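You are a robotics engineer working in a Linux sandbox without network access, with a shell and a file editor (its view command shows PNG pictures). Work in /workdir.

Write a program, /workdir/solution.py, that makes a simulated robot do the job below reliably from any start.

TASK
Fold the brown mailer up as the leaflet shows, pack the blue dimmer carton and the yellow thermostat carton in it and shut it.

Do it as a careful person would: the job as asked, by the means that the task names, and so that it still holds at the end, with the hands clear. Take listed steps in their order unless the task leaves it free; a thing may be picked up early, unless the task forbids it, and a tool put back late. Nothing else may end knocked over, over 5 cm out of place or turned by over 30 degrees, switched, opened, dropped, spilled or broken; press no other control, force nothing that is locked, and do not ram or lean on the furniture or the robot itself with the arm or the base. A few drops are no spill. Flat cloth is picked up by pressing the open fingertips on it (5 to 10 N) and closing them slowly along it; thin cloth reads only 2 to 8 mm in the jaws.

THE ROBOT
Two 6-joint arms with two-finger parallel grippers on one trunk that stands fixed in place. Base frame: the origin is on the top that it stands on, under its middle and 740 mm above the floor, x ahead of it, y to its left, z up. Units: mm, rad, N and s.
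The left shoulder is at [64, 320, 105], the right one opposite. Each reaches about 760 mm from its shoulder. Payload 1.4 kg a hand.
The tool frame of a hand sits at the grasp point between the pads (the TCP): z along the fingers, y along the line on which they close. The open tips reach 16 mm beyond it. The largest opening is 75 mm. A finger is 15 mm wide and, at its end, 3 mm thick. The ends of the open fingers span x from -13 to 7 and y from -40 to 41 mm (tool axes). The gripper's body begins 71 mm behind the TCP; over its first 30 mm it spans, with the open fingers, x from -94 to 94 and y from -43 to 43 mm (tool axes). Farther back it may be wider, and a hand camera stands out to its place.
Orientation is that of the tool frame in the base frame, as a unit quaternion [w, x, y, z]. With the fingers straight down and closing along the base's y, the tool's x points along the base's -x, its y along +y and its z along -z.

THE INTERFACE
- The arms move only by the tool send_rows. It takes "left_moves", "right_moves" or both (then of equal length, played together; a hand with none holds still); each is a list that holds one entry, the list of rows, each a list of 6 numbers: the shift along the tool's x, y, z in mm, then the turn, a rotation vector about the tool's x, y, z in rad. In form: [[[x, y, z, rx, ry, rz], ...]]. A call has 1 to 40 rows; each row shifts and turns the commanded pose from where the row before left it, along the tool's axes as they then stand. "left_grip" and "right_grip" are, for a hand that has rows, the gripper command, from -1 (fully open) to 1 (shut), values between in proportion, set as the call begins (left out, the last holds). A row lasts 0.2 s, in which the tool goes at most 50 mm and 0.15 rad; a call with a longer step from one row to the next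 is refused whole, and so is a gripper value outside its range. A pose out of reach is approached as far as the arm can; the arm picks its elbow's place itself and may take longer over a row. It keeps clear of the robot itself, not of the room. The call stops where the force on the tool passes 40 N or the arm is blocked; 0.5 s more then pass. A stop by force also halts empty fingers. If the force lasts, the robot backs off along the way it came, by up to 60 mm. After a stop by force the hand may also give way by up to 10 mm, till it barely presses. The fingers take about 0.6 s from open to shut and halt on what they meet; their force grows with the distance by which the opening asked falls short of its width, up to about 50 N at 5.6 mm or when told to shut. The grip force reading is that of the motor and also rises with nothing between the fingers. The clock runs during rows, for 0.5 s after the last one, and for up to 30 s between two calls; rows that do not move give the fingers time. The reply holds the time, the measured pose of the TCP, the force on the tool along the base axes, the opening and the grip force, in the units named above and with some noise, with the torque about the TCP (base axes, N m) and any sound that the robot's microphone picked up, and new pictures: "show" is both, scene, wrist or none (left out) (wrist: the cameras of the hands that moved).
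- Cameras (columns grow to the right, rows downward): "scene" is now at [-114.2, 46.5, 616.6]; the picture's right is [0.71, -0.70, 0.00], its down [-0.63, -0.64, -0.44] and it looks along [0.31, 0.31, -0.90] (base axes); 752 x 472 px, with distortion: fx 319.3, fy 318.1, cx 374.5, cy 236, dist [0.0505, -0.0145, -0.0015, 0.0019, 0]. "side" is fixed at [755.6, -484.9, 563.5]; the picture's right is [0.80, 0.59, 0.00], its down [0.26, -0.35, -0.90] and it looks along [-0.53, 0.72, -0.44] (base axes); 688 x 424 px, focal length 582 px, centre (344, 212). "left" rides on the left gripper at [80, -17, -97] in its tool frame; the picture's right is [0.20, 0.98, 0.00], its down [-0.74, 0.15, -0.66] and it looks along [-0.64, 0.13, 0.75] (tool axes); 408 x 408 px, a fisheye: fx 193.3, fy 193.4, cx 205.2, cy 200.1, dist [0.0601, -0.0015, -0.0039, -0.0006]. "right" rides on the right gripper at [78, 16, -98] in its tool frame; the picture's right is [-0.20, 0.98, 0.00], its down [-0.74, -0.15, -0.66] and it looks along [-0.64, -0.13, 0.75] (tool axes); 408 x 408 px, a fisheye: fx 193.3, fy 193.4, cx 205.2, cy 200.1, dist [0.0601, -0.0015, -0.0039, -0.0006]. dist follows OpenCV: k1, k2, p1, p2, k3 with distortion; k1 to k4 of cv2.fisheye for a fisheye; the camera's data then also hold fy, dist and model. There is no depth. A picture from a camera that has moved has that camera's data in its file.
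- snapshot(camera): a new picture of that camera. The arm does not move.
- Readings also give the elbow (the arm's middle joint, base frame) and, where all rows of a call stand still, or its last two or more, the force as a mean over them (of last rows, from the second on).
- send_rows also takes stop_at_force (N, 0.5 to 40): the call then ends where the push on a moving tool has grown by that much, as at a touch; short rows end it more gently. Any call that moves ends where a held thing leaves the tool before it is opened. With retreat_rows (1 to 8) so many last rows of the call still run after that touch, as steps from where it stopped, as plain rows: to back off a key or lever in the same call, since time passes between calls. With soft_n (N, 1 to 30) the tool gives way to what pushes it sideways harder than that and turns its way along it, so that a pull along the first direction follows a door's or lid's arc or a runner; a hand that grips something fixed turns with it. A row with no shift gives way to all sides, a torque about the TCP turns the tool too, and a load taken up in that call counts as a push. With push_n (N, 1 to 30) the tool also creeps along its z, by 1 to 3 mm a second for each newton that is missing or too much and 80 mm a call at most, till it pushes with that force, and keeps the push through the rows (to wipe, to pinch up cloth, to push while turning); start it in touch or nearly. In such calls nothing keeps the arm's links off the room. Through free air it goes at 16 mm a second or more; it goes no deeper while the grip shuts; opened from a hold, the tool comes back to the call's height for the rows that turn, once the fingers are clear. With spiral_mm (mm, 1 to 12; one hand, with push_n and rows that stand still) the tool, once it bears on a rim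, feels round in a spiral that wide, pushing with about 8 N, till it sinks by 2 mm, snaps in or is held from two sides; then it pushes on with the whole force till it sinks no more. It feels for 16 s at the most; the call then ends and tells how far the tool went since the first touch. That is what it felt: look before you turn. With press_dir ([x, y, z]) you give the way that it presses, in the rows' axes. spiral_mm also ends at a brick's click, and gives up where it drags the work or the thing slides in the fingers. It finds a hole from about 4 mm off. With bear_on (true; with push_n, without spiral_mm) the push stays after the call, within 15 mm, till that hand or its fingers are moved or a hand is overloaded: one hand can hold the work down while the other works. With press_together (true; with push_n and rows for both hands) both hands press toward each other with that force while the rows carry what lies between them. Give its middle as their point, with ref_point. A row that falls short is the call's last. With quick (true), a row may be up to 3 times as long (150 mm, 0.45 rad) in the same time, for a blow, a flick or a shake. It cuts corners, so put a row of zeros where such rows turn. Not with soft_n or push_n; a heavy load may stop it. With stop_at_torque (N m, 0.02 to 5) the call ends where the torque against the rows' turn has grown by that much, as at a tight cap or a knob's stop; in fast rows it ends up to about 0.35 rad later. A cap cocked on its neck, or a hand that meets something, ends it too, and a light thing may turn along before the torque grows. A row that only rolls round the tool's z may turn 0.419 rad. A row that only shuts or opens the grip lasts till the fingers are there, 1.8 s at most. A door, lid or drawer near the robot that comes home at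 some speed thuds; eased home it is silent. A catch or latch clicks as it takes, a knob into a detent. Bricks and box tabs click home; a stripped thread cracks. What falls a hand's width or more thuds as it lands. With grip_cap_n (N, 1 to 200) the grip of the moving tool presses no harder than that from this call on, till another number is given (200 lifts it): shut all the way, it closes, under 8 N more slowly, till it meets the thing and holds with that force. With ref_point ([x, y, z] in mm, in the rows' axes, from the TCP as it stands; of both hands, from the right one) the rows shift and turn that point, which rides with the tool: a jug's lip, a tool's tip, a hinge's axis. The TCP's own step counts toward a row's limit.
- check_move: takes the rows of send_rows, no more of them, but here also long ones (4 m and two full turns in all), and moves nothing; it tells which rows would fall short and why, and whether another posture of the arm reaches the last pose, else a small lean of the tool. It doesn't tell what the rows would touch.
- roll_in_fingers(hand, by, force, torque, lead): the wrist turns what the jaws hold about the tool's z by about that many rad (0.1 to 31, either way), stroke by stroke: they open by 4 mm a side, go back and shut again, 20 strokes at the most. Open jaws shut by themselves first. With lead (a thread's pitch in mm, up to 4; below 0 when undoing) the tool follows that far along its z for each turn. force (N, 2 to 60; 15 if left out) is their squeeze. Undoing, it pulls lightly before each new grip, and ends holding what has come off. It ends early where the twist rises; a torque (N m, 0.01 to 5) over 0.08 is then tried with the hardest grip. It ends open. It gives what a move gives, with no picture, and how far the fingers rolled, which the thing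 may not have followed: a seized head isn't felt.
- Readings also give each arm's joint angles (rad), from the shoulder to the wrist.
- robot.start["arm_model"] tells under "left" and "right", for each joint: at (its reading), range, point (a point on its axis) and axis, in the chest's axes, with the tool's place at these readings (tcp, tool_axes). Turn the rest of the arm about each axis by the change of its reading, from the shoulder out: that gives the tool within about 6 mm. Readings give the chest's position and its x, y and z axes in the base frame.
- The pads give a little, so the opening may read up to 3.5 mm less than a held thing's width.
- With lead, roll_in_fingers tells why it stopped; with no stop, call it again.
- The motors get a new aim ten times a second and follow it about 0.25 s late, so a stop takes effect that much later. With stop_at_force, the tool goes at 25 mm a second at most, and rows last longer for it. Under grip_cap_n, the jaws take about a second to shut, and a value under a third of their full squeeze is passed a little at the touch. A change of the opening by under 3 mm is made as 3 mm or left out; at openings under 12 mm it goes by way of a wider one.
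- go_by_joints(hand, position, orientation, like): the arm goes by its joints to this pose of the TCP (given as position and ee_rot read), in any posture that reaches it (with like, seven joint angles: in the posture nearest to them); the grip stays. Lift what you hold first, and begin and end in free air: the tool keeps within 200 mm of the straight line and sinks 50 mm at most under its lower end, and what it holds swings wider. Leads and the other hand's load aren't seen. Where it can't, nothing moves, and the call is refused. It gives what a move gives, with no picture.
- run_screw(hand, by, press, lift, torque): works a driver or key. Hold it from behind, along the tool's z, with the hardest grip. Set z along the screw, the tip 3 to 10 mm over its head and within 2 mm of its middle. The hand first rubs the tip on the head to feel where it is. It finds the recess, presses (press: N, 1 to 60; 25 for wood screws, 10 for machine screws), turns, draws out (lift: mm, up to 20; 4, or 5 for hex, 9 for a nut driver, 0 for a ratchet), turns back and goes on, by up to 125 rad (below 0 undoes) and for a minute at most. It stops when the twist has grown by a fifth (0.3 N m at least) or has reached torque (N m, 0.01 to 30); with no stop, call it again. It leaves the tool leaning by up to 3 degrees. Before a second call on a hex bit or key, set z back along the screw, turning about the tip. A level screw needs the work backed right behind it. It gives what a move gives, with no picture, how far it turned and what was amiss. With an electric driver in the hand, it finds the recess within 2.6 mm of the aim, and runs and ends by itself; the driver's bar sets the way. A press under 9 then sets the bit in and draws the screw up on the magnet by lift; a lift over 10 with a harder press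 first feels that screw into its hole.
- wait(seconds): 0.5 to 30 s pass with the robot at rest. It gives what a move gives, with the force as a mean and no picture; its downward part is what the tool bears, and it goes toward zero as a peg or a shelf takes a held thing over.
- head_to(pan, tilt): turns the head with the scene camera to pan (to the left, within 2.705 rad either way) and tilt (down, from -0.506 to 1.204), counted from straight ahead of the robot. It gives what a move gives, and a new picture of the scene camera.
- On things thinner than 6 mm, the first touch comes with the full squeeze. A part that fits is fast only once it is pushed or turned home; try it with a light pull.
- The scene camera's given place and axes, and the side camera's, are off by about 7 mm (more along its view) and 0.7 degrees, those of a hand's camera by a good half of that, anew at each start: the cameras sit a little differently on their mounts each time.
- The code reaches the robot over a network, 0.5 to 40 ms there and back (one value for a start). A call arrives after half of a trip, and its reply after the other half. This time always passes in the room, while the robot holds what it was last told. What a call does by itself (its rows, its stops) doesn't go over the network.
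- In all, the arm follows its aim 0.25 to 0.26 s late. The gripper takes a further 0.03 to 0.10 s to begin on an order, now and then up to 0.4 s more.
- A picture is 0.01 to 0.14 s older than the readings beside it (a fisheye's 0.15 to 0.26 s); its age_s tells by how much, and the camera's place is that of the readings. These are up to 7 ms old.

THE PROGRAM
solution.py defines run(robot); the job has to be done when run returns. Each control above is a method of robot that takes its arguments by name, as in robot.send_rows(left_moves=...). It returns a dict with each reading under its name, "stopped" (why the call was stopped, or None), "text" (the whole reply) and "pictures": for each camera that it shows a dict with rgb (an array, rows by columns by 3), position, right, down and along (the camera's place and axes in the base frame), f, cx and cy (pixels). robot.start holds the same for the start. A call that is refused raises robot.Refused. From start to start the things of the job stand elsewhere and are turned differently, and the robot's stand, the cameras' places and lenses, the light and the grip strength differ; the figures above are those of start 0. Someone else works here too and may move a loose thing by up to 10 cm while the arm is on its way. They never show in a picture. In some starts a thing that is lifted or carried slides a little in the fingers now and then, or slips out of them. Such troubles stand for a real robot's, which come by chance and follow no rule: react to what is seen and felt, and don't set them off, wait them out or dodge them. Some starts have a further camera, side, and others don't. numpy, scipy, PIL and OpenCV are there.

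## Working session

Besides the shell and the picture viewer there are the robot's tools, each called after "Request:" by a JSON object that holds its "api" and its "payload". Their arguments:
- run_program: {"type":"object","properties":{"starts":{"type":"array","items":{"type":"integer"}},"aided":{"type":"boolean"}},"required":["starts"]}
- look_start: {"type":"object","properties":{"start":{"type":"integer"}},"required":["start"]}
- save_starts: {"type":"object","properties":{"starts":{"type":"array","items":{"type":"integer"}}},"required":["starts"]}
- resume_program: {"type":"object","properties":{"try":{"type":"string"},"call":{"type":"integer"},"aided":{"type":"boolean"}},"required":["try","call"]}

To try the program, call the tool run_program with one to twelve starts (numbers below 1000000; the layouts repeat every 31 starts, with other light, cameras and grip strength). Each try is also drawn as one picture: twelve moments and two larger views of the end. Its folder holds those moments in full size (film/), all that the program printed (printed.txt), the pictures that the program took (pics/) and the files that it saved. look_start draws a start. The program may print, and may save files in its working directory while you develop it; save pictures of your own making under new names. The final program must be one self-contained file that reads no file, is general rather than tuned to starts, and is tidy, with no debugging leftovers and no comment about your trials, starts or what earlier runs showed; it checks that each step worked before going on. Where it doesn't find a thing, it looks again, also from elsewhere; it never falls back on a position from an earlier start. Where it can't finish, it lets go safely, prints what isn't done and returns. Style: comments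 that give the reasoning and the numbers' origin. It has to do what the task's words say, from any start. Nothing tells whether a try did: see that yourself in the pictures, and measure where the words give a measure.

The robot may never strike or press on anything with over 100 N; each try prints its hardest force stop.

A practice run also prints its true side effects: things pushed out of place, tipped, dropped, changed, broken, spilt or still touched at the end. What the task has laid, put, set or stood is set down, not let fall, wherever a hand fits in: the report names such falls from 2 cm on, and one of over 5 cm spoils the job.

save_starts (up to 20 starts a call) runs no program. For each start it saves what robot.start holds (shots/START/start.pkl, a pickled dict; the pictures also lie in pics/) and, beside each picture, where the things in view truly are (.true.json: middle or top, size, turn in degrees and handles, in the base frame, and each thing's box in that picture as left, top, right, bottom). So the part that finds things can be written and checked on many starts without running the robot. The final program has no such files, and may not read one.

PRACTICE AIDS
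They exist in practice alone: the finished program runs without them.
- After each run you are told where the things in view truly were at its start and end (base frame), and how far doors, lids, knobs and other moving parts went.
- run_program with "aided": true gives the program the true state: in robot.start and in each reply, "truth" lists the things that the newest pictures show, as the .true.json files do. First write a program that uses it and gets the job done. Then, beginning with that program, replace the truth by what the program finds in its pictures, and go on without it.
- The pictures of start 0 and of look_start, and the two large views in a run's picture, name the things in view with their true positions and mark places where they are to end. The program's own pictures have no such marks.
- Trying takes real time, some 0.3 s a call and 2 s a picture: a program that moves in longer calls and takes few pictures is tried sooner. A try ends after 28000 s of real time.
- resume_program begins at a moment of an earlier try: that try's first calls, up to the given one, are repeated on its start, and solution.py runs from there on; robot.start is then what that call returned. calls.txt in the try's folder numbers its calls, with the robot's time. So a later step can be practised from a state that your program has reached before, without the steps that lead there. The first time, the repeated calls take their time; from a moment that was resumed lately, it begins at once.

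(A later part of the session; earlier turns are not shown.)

View /workdir/runs/079_start1/film.png

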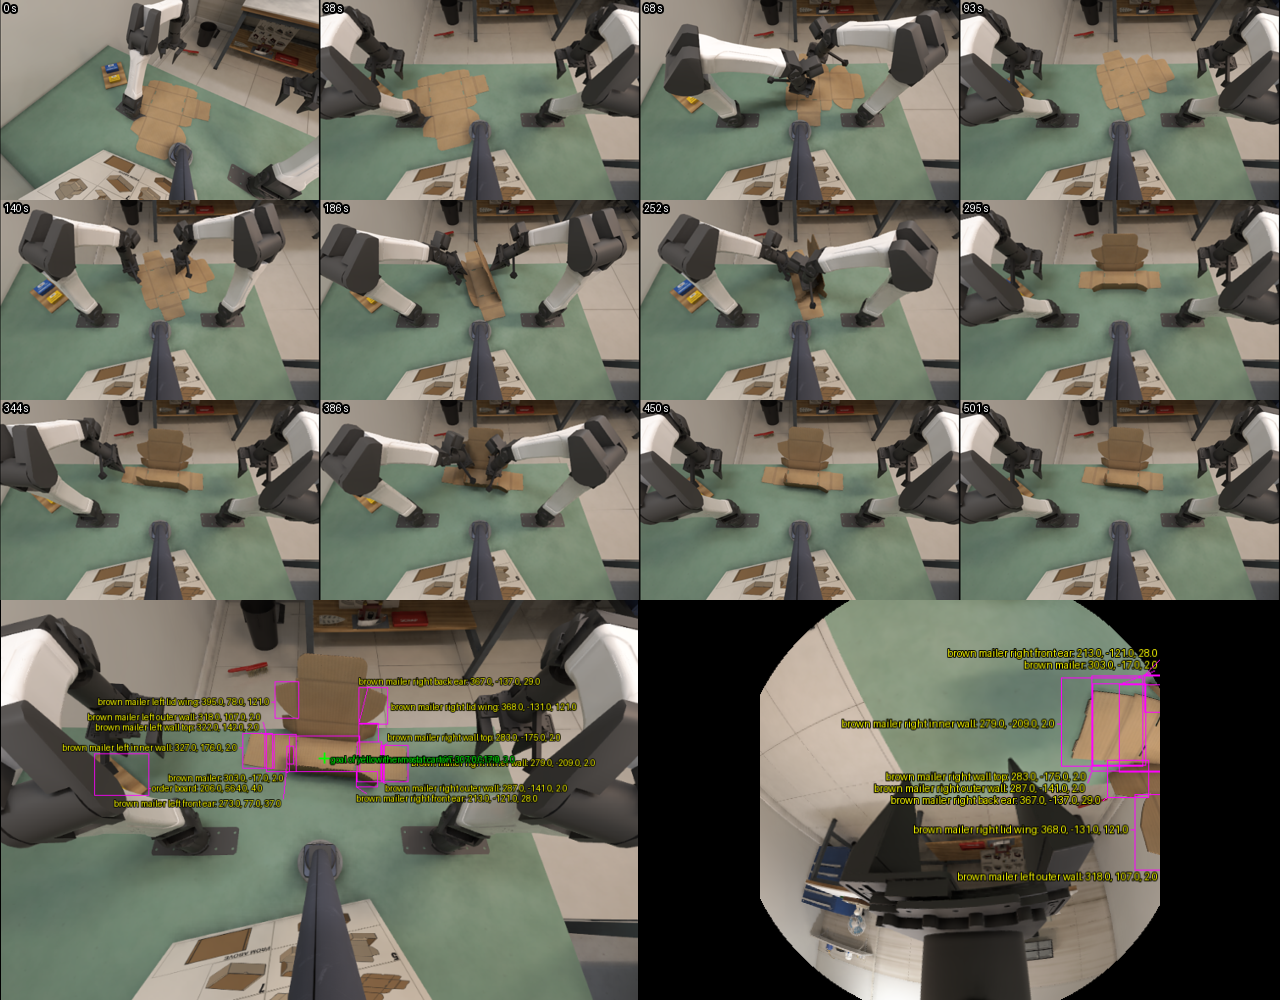

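```bash
cd /workdir; ls; wc -l src/*.py; cat b.sh; cat o.sh; cat dev/harness.py dev/full.py
```

```text
__pycache__
b.sh
dev
o.sh
pics
runs
shots
solution.py
src
start0
tmp
   244 src/a_geom.py
   100 src/b2_model.py
   190 src/b3_see.py
   121 src/b4_room.py
   119 src/b_flat.py
   268 src/c_arm.py
    80 src/d_cal.py
    59 src/e_drag.py
   274 src/f_fold.py
   157 src/g_side.py
    44 src/h_pack.py
   142 src/i_lid.py
   380 src/j_job.py
  2178 total
#!/bin/bash
# b.sh [extra python line] : dev build of the whole job
cd /workdir; cat src/*.py dev/harness.py dev/full.py > solution.py
for a in "$@"; do if [ -f "$a" ]; then cat "$a" >> solution.py; else echo "$a" >> solution.py; fi; done; python3 -m py_compile solution.py
#!/bin/bash
cd /workdir; d=$(ls -d runs/${1:-}* | tail -1); echo "== $d"; cat $d/out.txt | sed -E 's/ (l|r)(be|fe|iw|ow|wt)=-?[0-9]+//g' | cut -c1-${W:-200}

# ================================================================== DEV HARNESS
import pickle, time, traceback
np.set_printoptions(precision=1, suppress=True, linewidth=220)
_OUT = open('out.txt', 'w')
import builtins
def P(*a): builtins.print(*a, file=_OUT, flush=True)
class Spy:
    def __init__(s, robot):
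        s._r = robot; s.start = robot.start; s.Refused = robot.Refused; s.T = {}; s.log = []; s.n = 0; s.t = 0; s.body = None; s.tag = ''
        s.note('start', {}, robot.start)
    def note(s, name, k, r):
        s.t = r.get('t', s.t)
        if r.get('truth'):
            s.T = {t['name'].replace('brown mailer ', ''): t for t in r['truth']}
            if 'brown mailer' in s.T: s.M = s.T['brown mailer']
        cm = {a.name: (a.command, a.offset.copy(), a.mount) for a in s.body.arms} if s.body else None
        s.log.append(dict(n=s.n, name=name, tag=s.tag, args={a: b for a, b in k.items() if 'moves' not in a}, reply=dict(r), cmd=cm))
        if r.get('stopped') or 'out of reach' in r.get('text', ''):
            P(f'  !! call {s.n} {s.tag}:', (r.get('stopped') or [l for l in r['text'].split('\n') if 'reach' in l][0])[:260])
        for l in r.get('text', '').split('\n'):
            if any(w in l for w in ('sound', 'click', 'heard', 'thud')): P(f'  ~~ call {s.n} {s.tag}:', l[:160])
    def __getattr__(s, name):
        def f(**k):
            r = getattr(s._r, name)(**k); s.n += 1; s.note(name, k, r); return r
        return f
    def pose(s): return vec(*s.M['centre'][:2], s.M['yaw'] * RAD)
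    def ang(s, n): return s.T[n]['now'] if n in s.T else float('nan')
    def hinges(s):
        sh = lambda n: ''.join(w[0] for w in n.split())
        return ' '.join(f"{sh(n)}={v['now']:.0f}" for n, v in sorted(s.T.items()) if abs(v.get('now', 0)) > 1.5)
    def rep(s, tag, *arms):
        t = f'{s.n} {tag}:'
        if hasattr(s, 'M'):
            m = s.pose(); Rm = rot_z(m[2]); c = vec(m[0], m[1], 0)
            for a in arms:
                p = a.pose()[0]
                t += f" {a.name[0]} {Rm.T @ (p - c)} e{Rm.T @ (p - a.aim()[0])} F{Rm.T @ a.force} w{a.opening:.0f}"
            t += f" | M{s.M['centre'][:2]} {s.M['yaw']} t{s.M['tilt']} " + s.hinges()
        P(t)
def main(f):
    def run(robot):
        spy = Spy(robot); t0 = time.process_time()
        try: f(spy)
        except Exception as e: P('EXC', ' < '.join(f'{f.name}:{f.lineno}' for f in traceback.extract_tb(e.__traceback__)[:0:-1]), repr(e)[:200])
        P(f'calls {spy.n} t {spy.t} cpu {time.process_time() - t0:.0f}')
        pickle.dump(spy.log, open('log.pkl', 'wb'))
    return run
# dev hooks for the whole job
import builtins
def print(*a): P('##',*a); builtins.print(*a) if str(a[0]).startswith(('Not done','The mailer is')) else None
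SH={'front':'f','back':'b','lid':'l','tuck':'t'}
def short(n): return SH.get(n) or ''.join(w[0] for w in n[:-1].split())+n[-1]
def truth_angles(r):
    out={}
    for n,v in r.T.items():
        if 'now' not in v: continue
        w=n.split(); sd={'right':'+','left':'-'}.get(w[0],''); k=' '.join(w[1:] if sd else w)
        k={'front wall':'front','back wall':'back','tuck flap':'tuck','outer wall':'outer','wall top':'top','inner wall':'inner','lid wing':'wing'}.get(k,k)
        out[k+sd]=v['now']
    return out
def _seen(b,m,doubt,shown):
    r=b.robot; T=truth_angles(r); s=f'{r.n} t{r.t:.0f} seen {m.pose[:2].round()} {wrap(m.pose[2])/RAD:.0f} d{doubt:.3f} s{shown:.2f}'
    if hasattr(r,'M'): e=m.pose-r.pose(); s+=f" e{e[:2]} {wrap(e[2])/RAD:.1f}"+(f" TILT{r.M['tilt']}" if r.M['tilt']>2 else '')
    import sys
    if sys._getframe(1).f_code.co_name=='look':
        fixed=[n for sd in m.locked for n in side_creases(sd)]
        s+=' '+' '.join(f"{short(n)}{a:.0f}"+(f"({T[n]:.0f})" if n in T and abs(T[n]-a)>4 else '') for n,a in m.angles.items() if n!='floor' and n not in fixed and max(abs(a),abs(T.get(n,0)))>6)
        if m.locked: s+=f' L{sorted(m.locked)}'
    else: s='   '+s
    P(s)
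Body.seen=_seen
Body.surveyed=lambda b,S:P('survey',[S.count(a) for a in (None,*b.arms)],*[a.offset/([RAD]*6+[1]*3) for a in b.arms],b.head_shift,((S.poses[-1]-b.robot.pose()+[0,0,np.pi])%[1e9,1e9,2*np.pi]*[0,0,1/RAD]-[0,0,180])[2:] if hasattr(b.robot,'M') else '',(S.poses[-1]-b.robot.pose())[:2] if hasattr(b.robot,'M') else '')
Body.planned=lambda b,step,cost,goal,least:P(f'   plan {step.name}: here {cost:.2f}'+('' if goal is None else f' -> {(goal*[1,1,1/RAD]).round()} {least:.2f}')+f' cpu{time.process_time():.0f}')
def _begin(b,step):
    r=b.robot; r.tag=step.name; P(f'== {r.n} t{r.t:.0f} {step.name} #{step.tries}')
    j=r.job; pickle.dump(dict(n=r.n,arms=[(a.offset,a.mount,a.command) for a in b.arms],head=b.head_shift,m=vars(j.mailer),room=vars(j.room),cartons=[vars(c) for c in j.cartons],step=step.name),open(f'state{r.n}.pkl','wb'))
Body.begin=_begin
def _cs(b,c,exp):
    t=b.robot.T.get(c.name); P(f'   carton {c.colour} {c.pose[:2]} {c.pose[2]/RAD:.0f} foot{c.foot} w{c.size[0]} vs head {(c.pose-exp)*[1,1,1/RAD]}',c.pose[:2]-t['centre'][:2] if t else '')
Body.carton_seen=_cs
NOTES=()
def _note(b,tag,*a):
    r=b.robot
    if r.tag.startswith(NOTES):
        r.snapshot(camera='scene'); r.rep('      '+tag,*[a for a in b.arms if a.pose()[0][2]<108 or abs(a.pose()[0][1])<300])
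Body.note=_note; Rehearsal.note=lambda *a:None
_Job=Job
class Job(_Job):
    def __init__(s,r): super().__init__(r); r.job=s; r.body=s.body
run=main(run)
```

```bash
cd /workdir; cat src/g_side.py src/f_fold.py
```

```text
# ------------------------------------------------------------------ the double side walls

ASTRIDE = (0, None, -90, 15)                                    # a finger on either side of a side wall


@contextmanager
def floor_held(holder):
    """A hand bears on the floor meanwhile. It leans away, since two upright hands need 175 mm between them."""
    point, leaning = vec(-25, -10, 4), (20, 0, -90, 15)
    holder.reach(point + vec(-10, 0, 85), leaning)
    holder.bear(point, leaning, -25 * UP)
    yield
    holder.go((point, leaning), (point + vec(-10, 0, 85), leaning))


@contextmanager
def walls_drawn(holder):
    """A hand holds both long walls upright meanwhile. At rest they may stand 10 degrees open, and then the ears' corners
    are too high for the side wall to close over. Both far ears fit in one grip, and stroked down they pull the walls in."""
    across = (0, None, -90, 27)
    holder.reach(vec(-99, 4, 90), across, 48)
    lag = holder.follow((vec(-99, 4, 50), across), (vec(-96, 4, 22), across), step=15)
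    holder.go((vec(-91, 4, 22) + lag, across), opening=0, rest=6, grip_cap_n=6)
    holder.body.note('gripped ears')
    holder.go((vec(-91, 4, 2) + lag, across), step=3, rest=2)
    holder.go((vec(-91, 4, -2) + lag, across), opening=0, rest=4, grip_cap_n=200)
    holder.body.note('drawn')
    yield
    holder.go((vec(-95, 4, 14), across), opening=40, rest=2)
    holder.go((vec(-98, 4, 90), across))


@contextmanager
def wall_held(holder):
    """A hand grips the finished side wall meanwhile, and bears down on it."""
    point, across = vec(-90, -12, 35), (0, None, -90, 32)
    holder.reach(point + 55 * UP, across, 40)
    holder.go((point, across), step=15, rest=0)
    holder.grip(point, across, 'side wall')
    holder.go((point, across, -10 * UP))
    yield
    holder.go((point, across), opening=30, rest=2)
    holder.go((point + 55 * UP, across))


def fold_ears(body, mailer, side):
    """Sweep both ears of one side round past square, so far that they stay within reach of the outer wall."""
    def swept(end, angle, attitude):
        # Half way up and near the free end: lower, the fingertip wedges under the ear; higher, it tips the wall.
        ray, ahead = vec(cosd(angle), -end * sind(angle), 0), vec(-sind(angle), -end * cosd(angle), 0)
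        return vec(90, end * 65, 35) + 44 * ray - 5 * ahead, attitude, 2.5 * ahead * (angle > -20)

    front = [swept(-1, a, (tilt, toward, -90, 0)) for a, tilt, toward in (
        (-40, 48, 125), (0, 48, 125), (35, 50, 140), (70, 50, 165), (105, 48, 180), (130, 47, 178), (150, 47, 178))]
    back = [swept(1, a, attitude) for a, attitude in (
        (-40, (50, 180, -90, 0)), (0, (50, 180, -90, 0)), (35, (50, 178, -92, 0)), (70, (48, 160, -105, 0)), (105, (46, 140, -115, 0)),
        (130, (44, 125, -115, 0)), (150, (44, 118, -115, 0)))]
    hand = hand_at(body, mailer, side)
    hand.reach(front[0][0] + vec(15, -15, 50), front[0][1])
    with floor_held(hand.partner()):
        hand.go(*front, step=10, rest=12)
        body.note('front ear')
        hand.go(front[-3][:2], (vec(125, -10, 50), front[3][1]), (vec(175, 30, 60), back[0][1]), (vec(175, 95, 42), back[0][1]), step=18, rest=0)
        hand.go(*back, step=10, rest=12)
        body.note('back ear')
        hand.go(back[-3][:2], (vec(125, 5, 55), back[3][1]), (vec(180, 0, 70), (35, 180, -90, 5)), step=18)
    mailer.angles.update(dict.fromkeys(side_creases(side)[:2], 82))


def right_walls(body, mailer, side):
    """Push the front and back walls upright again: a crease sticks anywhere within 18 degrees short of its rest."""
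    hand, low, ahead = hand_at(body, mailer, side), (50, 180, -90, 0), (40, 130, -90, 0)
    hand.reach(vec(165, 135, 105), low)
    with floor_held(hand.partner()):
        hand.go((vec(112, 135, 105), low), rest=0)
        hand.go((vec(112, 62, 108), low), step=12)
        body.note('back')
        hand.go((vec(112, 110, 105), low), (vec(170, 110, 105), low), (vec(160, -70, 105), ahead), (vec(85, -110, 60), ahead),
                (vec(75, -100, 48), ahead), rest=0)
        hand.go((vec(75, -60, 50), ahead, vec(0, 2, 0)), step=10)
        body.note('front')
        hand.go((vec(80, -95, 52), ahead), (vec(130, -110, 85), ahead), rest=0)
    mailer.angles.update(back=86, front=86)


def crease_side(body, mailer, side):
    """Break the two creases at the top of a side wall, which would be too stiff to roll: lift the side flap, take it
    by the inner wall and bend that up. A thrust along the outer wall makes the farther crease give as well."""
    outer, inner, upright = Crease((93.3, -12), (1, 0)), Crease((161, -12), (1, 0)), (4, 180, -90, 3)

    def gripped(lift, angle):
        return outer.at(lift, 67) + outer.ray(angle) * 31, (90 - angle, 180, -90, 8)

    hand = hand_at(body, mailer, side)
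    hand.reach(inner.at(0, 85) + 45 * UP, upright)
    with floor_held(hand.partner()):
        prise(hand, inner, 62, upright, 52, 11, 3)
        body.note('prised')
        take_edge(hand, inner, 62, gripped(0, 38)[1], 31, 'inner wall')
        for lift, angle, thrust in ((12, 55, 6), (25, 75, 15), (38, 95, 15), (48, 110, 12), (30, 112, 0), (10, 112, 0)):
            hand.go((*gripped(lift, angle), -outer.ray(lift) * thrust), step=10)
            body.note(f'twisted {lift} {angle}')
        point, attitude = gripped(22, 76)
        hand.go((point, attitude), step=12, rest=0)
        hand.go((point + vec(20, 0, 0), attitude), opening=45, rest=2)
        hand.go((point + vec(40, 0, 45), attitude))
    mailer.angles.update(zip(side_creases(side)[2:], (20, 30, 20)))


def roll_over(hand):
    """Push the outer wall up; then one finger keeps it there, and the other rolls the inner wall down over the ears."""
    outer, low = Crease((93.3, -15), (1, 0)), (50, 180, -90, 8)
    hand.go((outer.at(0, 90) + 14 * UP, low), (outer.at(0, 76) + 9 * UP, low), (outer.at(0, 56) + 9 * UP, low), step=10, rest=0)
    hand.go(*(outer.push(a, 55, low, 4) for a in (35, 55, 72)), (vec(116, -15, 70), low), (vec(106, -15, 84), low), step=10)
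    hand.body.note('up')
    # The jaws open with the leading finger on the inner wall, which yields; on the outer wall it would stick. That finger
    # stays within 20 mm of the wall's top at first: there the first of the two creases bears much the greater moment.
    for opening, x, z, tilt, push, down in ((34, 130, 58, 45, 1, 0), (34, 105, 57, 45, 5, 3), (34, 96, 50, 45, 4, 8), (30, 96, 46, 33, 3, 9),
                                            (30, 96, 42, 22, 3, 8), (48, 95, 38, 14, 3, 2), (36, 95, 26, 8, 3, 2), (24, 96, 16, 3, 0, 0)):
        hand.go((vec(x, -15, z), (tilt, 180, -90, 15), vec(-push, 0, -down)), opening=opening, step=8, rest=2)
        hand.body.note(f'rolled {opening} {z}')


def latch(hand):
    """Get the inner wall's two tabs into their slots, and tell whether they clicked. A hard pinch brings them over the
    slots, but jams the wall; a light one, stroked down, draws them in; a press on the wall's top sends them home."""
    def at(z):
        return vec(90, -15, z), ASTRIDE

    clicks = hand.body.clicks
    for _ in range(3):
        hand.go(at(21), step=15, rest=0)
        hand.go(at(21), opening=0, rest=5)
        hand.go(at(21), opening=0, rest=3, grip_cap_n=7)
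        hand.go(at(-2), step=3, rest=2)
        hand.body.note('stroked')
        hand.go(at(12), opening=30, rest=2, grip_cap_n=200)
        hand.go(at(85), rest=0)
        hand.go(at(78), opening=0, rest=2)
        hand.go(at(66), (*at(66), -18 * UP), step=5, rest=2)
        hand.body.note('pressed')
        hand.go(at(66), at(90), step=15)
        if hand.body.clicks > clicks or hand.body.rehearses:
            return True
        hand.go(at(90), opening=55, rest=2)
    return False


def roll_side(body, mailer, side):
    hand = hand_at(body, mailer, side)
    hand.reach(vec(218, -15, 52), (50, 180, -90, 8))
    with (wall_held if mailer.locked else walls_drawn)(hand.partner()):
        roll_over(hand)
        if latch(hand):
            mailer.lock(side)


# ------------------------------------------------------------------ folding

SET = 25      # rows: held for 5 s, a crease comes to rest at 0.6 of the angle that it was bent to


class Rehearsal:
    """Stands in for the Body, moves nothing, and notes the worst strain of a step. That is 0 if it can be done as written,
    and 1 if a hand has to lean by 12 degrees, or if hand or card all but touch something or leave the table."""

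    rehearses = True

    def __init__(self, body, room, obstacles, limit):
        self.arms, self.other, self.room, self.obstacles, self.limit = body.arms, body.other, room, obstacles, limit
        self.strain, self.clicks, self.places, self.openings = 0, 0, {}, {}

    def suffer(self, strain):
        self.strain = max(self.strain, strain)
        if strain > self.limit:
            raise Trouble('no room')

    def gaps(self, points):
        return self.obstacles.query(points, distance_upper_bound=70)[0]

    def lay(self, mailer):
        """The mailer lies there, and the hands are away. The finished box is pressed on near its back wall."""
        cloud, self.places = mailer.cloud(), {}
        self.suffer((45 - self.room.support([placed(mailer.pose, (0, 40, 0)) if len(mailer.locked) == 2 else cloud.mean(0)])) / 40)
        self.suffer(1.5 - self.gaps(cloud).min() / 20)
        self.suffer(.75 - np.linalg.norm(cloud - MAST[0, :3], axis=1).min() / 80)

    def move(self, paths, grip=(), **_):
        self.openings.update(grip)
        paths = {arm: poses if isinstance(poses, list) else [poses] for arm, poses in paths.items()}
        for poses in zip(*paths.values()):
            for arm, pose in zip(paths, poses):
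                if -1 < pose[0][2] < 5:
                    self.suffer((30 - self.room.support([pose[0]])) / 25)
                q, lean = arm.nearest(pose)
                self.suffer(lean / (12 * RAD))
                balls = self.places[arm] = arm.balls(q, self.openings.get(arm) or 0)
                self.suffer(1 - (self.gaps(balls[:, :3]) - balls[:, 3]).min() / 20)
            if len(self.places) == 2:
                self.suffer((5 - gap_between(*self.places.values())) / 20)

    def travel(self, arm, pose, opening):
        self.move({arm: pose}, {arm: opening})

    def touch(self, poses, known=True):
        self.move(poses)

    def wait(self, seconds):
        pass

    def holds(self, arm, least=0):
        return True

    def where(self, arm, expected):
        return expected


class Hand:
    """One hand at the mailer. Steps are written in mailer axes; side = -1 mirrors them in X.
    A waypoint is (point, attitude) or (point, attitude, force). The point is that of the trailing fingertip.
    An attitude is (tilt, toward, camera, pitch): the first three as for tool(), and by the pitch the
    fingertips swing away from the camera's side. Where toward is None, or the attitude is given as the tool's axes,
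    the point lies midway between the fingertips."""

    def __init__(self, body, arm, mailer, side):
        self.body, self.arm, self.mailer, self.side, self.opening = body, arm, mailer, side, 0

    def partner(self):
        return Hand(self.body, self.body.other(self.arm), self.mailer, self.side)

    def axes(self):
        return rot_z(self.mailer.pose[2]) @ np.diag([self.side, 1, 1])

    def pose(self, point, attitude, force=None):
        R = attitude
        if isinstance(attitude, tuple):
            tilt, toward, camera, pitch = attitude
            R = tool(tilt, toward or 0, camera) @ rot([0, -pitch * RAD, 0])
            if toward is not None:
                point = point + R[:, 1] * np.sign(R[:2, 1] @ (cosd(toward), sind(toward))) * self.opening / 2
        pose = placed(self.mailer.pose, [0, 0, 0]) + self.axes() @ point, self.axes() @ R * (1, self.side, 1)
        return pose if force is None else self.arm.loaded(pose, self.axes() @ force)

    def miss(self, point, attitude):
        """From a waypoint to where the fingertips are, in mailer axes."""
        expected = self.pose(point, attitude)[0]
        return self.axes().T @ (self.body.where(self.arm, expected) - expected)

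    def go(self, *waypoints, opening=None, **options):
        if opening is not None:
            self.opening, options['grip'] = opening, {self.arm: opening}
        self.body.move({self.arm: [self.pose(*w) for w in waypoints]}, **options)

    def follow(self, *waypoints, **options):
        """Go through waypoints one at a time, and make up at each for what the fingertips fell short by at the last:
        the creases' forces are known only roughly, and the arm is soft."""
        lag = np.zeros(3)
        for point, attitude, *force in waypoints:
            self.go((point + lag, attitude, *force), **options)
            lag -= .8 * self.miss(point, attitude)
            lag *= min(1, 30 / (np.linalg.norm(lag) + 1e-9))
        return lag

    def reach(self, point, attitude, opening=0):
        self.opening = opening or 0
        self.body.travel(self.arm, self.pose(point, attitude), opening)

    def touch(self, point, attitude, known=True):
        self.body.touch({self.arm: self.pose(point, attitude)}, known)

    def bear(self, point, attitude, force):
        """Set the fingertips on the card from right above and press on it."""
        self.go((point + 8 * UP, attitude), step=15, rest=0)
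        self.go((point, attitude), (point, attitude, force), step=7)

    def grip(self, point, attitude, what):
        self.go((point, attitude), opening=0, rest=3)
        if not self.body.holds(self.arm):
            raise Trouble(f'the fingers missed the {what}')


def hand_at(body, mailer, side):
    """The hand that works on one side of the mailer, when its lid is away from the robot."""
    return Hand(body, body.arms[side > 0], mailer, side)


class Crease:
    """A crease that lies on the table, by one of its points and the way in which its panel lies when flat."""

    def __init__(self, point, away):
        self.point, self.away = vec(*point, MID), vec(*away, 0)

    def ray(self, angle):
        return self.away * cosd(angle) + UP * sind(angle)

    def at(self, angle, radius, outside=0):
        """A point of the panel when it is folded to `angle`, or a point so far off its outer side."""
        return self.point + self.ray(angle) * radius - self.ray(angle + 90) * outside

    def push(self, angle, radius, attitude, force=0, down=0):
        """The waypoint of a fingertip that pushes the panel to `angle`."""
        return self.at(angle, radius, 3), attitude, self.ray(angle + 90) * force - down * UP


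def prise(hand, crease, length, attitude, angle, push, lift):
    """Lift a flap that lies flat by its bare edge, far enough to leave it standing a little open. No fingertip
    fits under the card, so it is pushed against the edge, thrice as hard as it has to lift, and holds by friction."""
    def edge(a, push, lift, inward=0):
        return crease.at(a, length + 2 - inward, .5), attitude, crease.ray(a + 90) * lift - crease.ray(a) * push

    before = crease.at(0, length + 14, .5)
    for _ in range(4):
        hand.touch(before, attitude)
        # It slides up to the edge while it bears on the table, so that it meets the edge at its very foot.
        hand.go((before, attitude, -4 * UP), edge(0, 4, -4, 8), edge(0, push, -4), step=8)
        hand.go(*(edge(a, push, lift) for a in np.linspace(0, angle, 4)[1:]), step=14)
        # Had it slipped off, the push would have carried the hand some 4 mm a newton past the edge.
        point = edge(angle, 0, 0)[0]
        held = np.linalg.norm(point + hand.miss(point, attitude) - crease.point) > length - 2 * push
        hand.body.note(f'lifted {held}')
        back = [edge(angle - 8, 0, 0)] if held else [(edge(min(angle + 15, 42), 0, 0)[0], attitude)]
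        hand.go(*back, (edge(angle - 8, 0, 0, -20)[0], attitude), (before + 8 * crease.away + 25 * UP, attitude), step=20)
        if held:
            return
    raise Trouble('a flap could not be lifted by its edge')


def take_edge(hand, crease, length, attitude, depth, what):
    """Grip a panel whose edge stands a little off the table. The hand cannot lie flatter than 36 degrees,
    so one finger goes under the edge and lifts the panel that far first."""
    hand.go((crease.at(0, length + 24) + 28 * UP, attitude), (crease.at(0, length + 16) + 9 * UP, attitude),
            (crease.at(0, length - 16) + 9 * UP, attitude), step=10, rest=0, opening=50)
    hand.go(*((crease.at(a, length - 25), attitude) for a in (12, 24, 36)), (crease.at(36, length - depth), attitude), step=16)
    hand.body.note('under')
    hand.grip(crease.at(38, length - depth), attitude, what)


def press_over(wall, toward, pitch, tilts):
    """Waypoints that press a wall on to 155 degrees, from where it springs back to upright. From 140 degrees on its
    ears bear on the side flaps, so that takes 30 N; the push is kept so steep that the mailer does not slide."""
    return [wall.push(a, 50, (tilt, toward, 0, pitch), force, down)
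            for tilt, (a, force, down) in zip(tilts, ((135, 5, 4), (146, 12, 5), (155, 24, 4)))]


def lid_side(mailer):
    """The walls are raised with the lid to the robot's right (1) or to its left (-1)."""
    return 1 if np.cos(mailer.pose[2]) < 0 else -1


def raise_back_wall(body, mailer):
    """Stand the back wall up, and leave the front wall a little open."""
    side = lid_side(mailer)
    front, back = (Hand(body, arm, mailer, side) for arm in body.arms[::side])
    floor, front_wall, back_wall = Crease((-52, 59), (0, -1)), Crease((-52, -59), (0, -1)), Crease((-15, 59), (0, 1))

    # The back wall's crease is broken first, by lifting the floor. A crease is weaker once it has been bent;
    # lifted from the lid's end, the lid's own crease would give and the wall would never rise.
    on_wall, steep, upright = vec(-20, 92, 4), (15, -90, 0, 8), (4, 90, 0, 3)
    back.reach(on_wall + 45 * UP, steep)
    front.reach(floor.at(0, 210) + 45 * UP, upright)
    back.bear(on_wall, steep, vec(0, -5, -26))
    prise(front, floor, 180.3, upright, 39, 11, 3)

    # That leaves the front wall's edge in the air. Gripped and brought down again, it holds the mailer.
    def gripped(angle):
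        return front_wall.at(angle, 30), (90 - angle, 90, 0, 8)

    take_edge(front, floor, 180.3, gripped(38)[1], 32, 'front wall')
    front.go(*((floor.at(a, 118) + front_wall.ray(40) * 30, gripped(40)[1]) for a in (25, 12, 0)), (*gripped(40), -5 * UP), step=12)
    back.go((on_wall, steep), (on_wall + 60 * UP, steep), (vec(0, 220, 95), (25, -90, 0, 15)), (vec(0, 310, 85), (40, -90, 0, 20)))
    front.go((*gripped(55), vec(0, 8, -20)), step=10)
    body.note('held')

    # The back wall has no free edge: swung up by the tuck, it leaves room under the lid to push the wall itself.
    chain, low = Crease((10, 59), (0, 1)), (52, -90, 0, 14)

    def swung(angle, radius):
        return chain.at(angle, radius), (min(90 - angle, 54), -90, 0, min(14 + angle / 2, 30))

    take_edge(back, chain, 232.5, low, 45, 'tuck')
    back.go(*(swung(a, 187) for a in (50, 65, 80, 95, 80, 65, 50)), step=22, rest=0)
    back.go(swung(48, 186), opening=40, rest=2)
    back.go(swung(46, 255), (vec(10, 290, 110), (48, -90, 0, 25)))
    back.go((vec(0, 250, 40), low), (vec(-15, 130, 22), low), (vec(-15, 90, 42), low), back_wall.push(88, 52, low),
            back_wall.push(105, 52, low, 4), opening=0, step=15)
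    body.note('pushed')
    front.go((*gripped(35), vec(0, 10, -16)), step=10)                 # ducks under the lid
    back.go(back_wall.push(120, 51, (44, -90, 0, 14), 4, 2), *press_over(back_wall, -90, 14, (36, 30, 26)), step=7, rest=SET)
    body.note('pressed')
    back.go(*(back_wall.push(a, 50, (tilt, -90, 0, 14)) for a, tilt in ((140, 34), (120, 44), (100, 52))),
            (vec(-15, 110, 45), low), (vec(0, 215, 50), low), step=15)
    front.go(gripped(35), step=12, rest=0)
    front.go((front_wall.at(24, 34, 2), gripped(38)[1]), opening=40, rest=1)
    front.go((front_wall.at(28, 85), gripped(38)[1]), (vec(-30, -190, 55), (40, 90, 0, 8)))
    mailer.angles.update(back=88, front=24)


def raise_front_wall(body, mailer):
    """Push the front wall over, from under its raised edge. The holder stands on the floor, before the lid."""
    side = lid_side(mailer)
    hand, holder = (Hand(body, arm, mailer, side) for arm in body.arms[::side])
    wall, low = Crease((-52, -59), (0, -1)), (46, 90, 0, 4)
    on_floor, steep = vec(70, 8, 4), (10, 180, 0, 10)
    hand.reach(wall.at(0, 95) + 35 * UP, low)
    holder.reach(on_floor + vec(10, 0, 70), steep)
    holder.bear(on_floor, steep, vec(0, -3, -25))
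    body.note('held')
    hand.go((wall.at(0, 76) + 11 * UP, low), (wall.at(0, 51) + 11 * UP, low), step=10, rest=0)
    hand.follow(*(wall.push(a, 50, low, force) for a, force in ((40, 3), (60, 5), (80, 5), (100, 5), (120, 5), (137, 6))), step=8)
    hand.go(wall.push(146, 50, (41, 90, 0, 4), 15), wall.push(150, 50, (41, 90, 0, 4), 26), step=8, rest=SET)
    body.note('pressed')
    hand.go(*(wall.push(a, 50, low) for a in (140, 120, 95)), (wall.at(50, 70), low), (wall.at(40, 120), (35, 90, 0, 8)), step=15)
    holder.go((on_floor, steep), (on_floor + vec(10, 0, 70), steep))
    mailer.angles['front'] = 88


def carry(body, mailer, way, arm, side, x):
    """Take the mailer by its standing front wall and slide it through the poses of a way."""
    hand, wall, angle = Hand(body, arm, mailer, side), Crease((x, -59), (0, -1)), min(mailer.angles['front'], 90)
    attitude = (90 - angle, 90, 0, 15)
    hand.reach(wall.at(angle, 90, 25), attitude, 50)
    hand.go((wall.at(angle, 35, 25), attitude), step=15, rest=0)
    hand.grip(wall.at(angle, 35), attitude, 'front wall')
    path = []
    for mailer.pose in way:
        path.append(hand.pose(wall.at(angle, 35) + 2 * UP, attitude))
    body.move({hand.arm: path}, step=15)
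    hand.go((wall.at(angle, 34, 20), attitude), opening=40, rest=2)
    hand.go((wall.at(angle, 90, 20), attitude))
```

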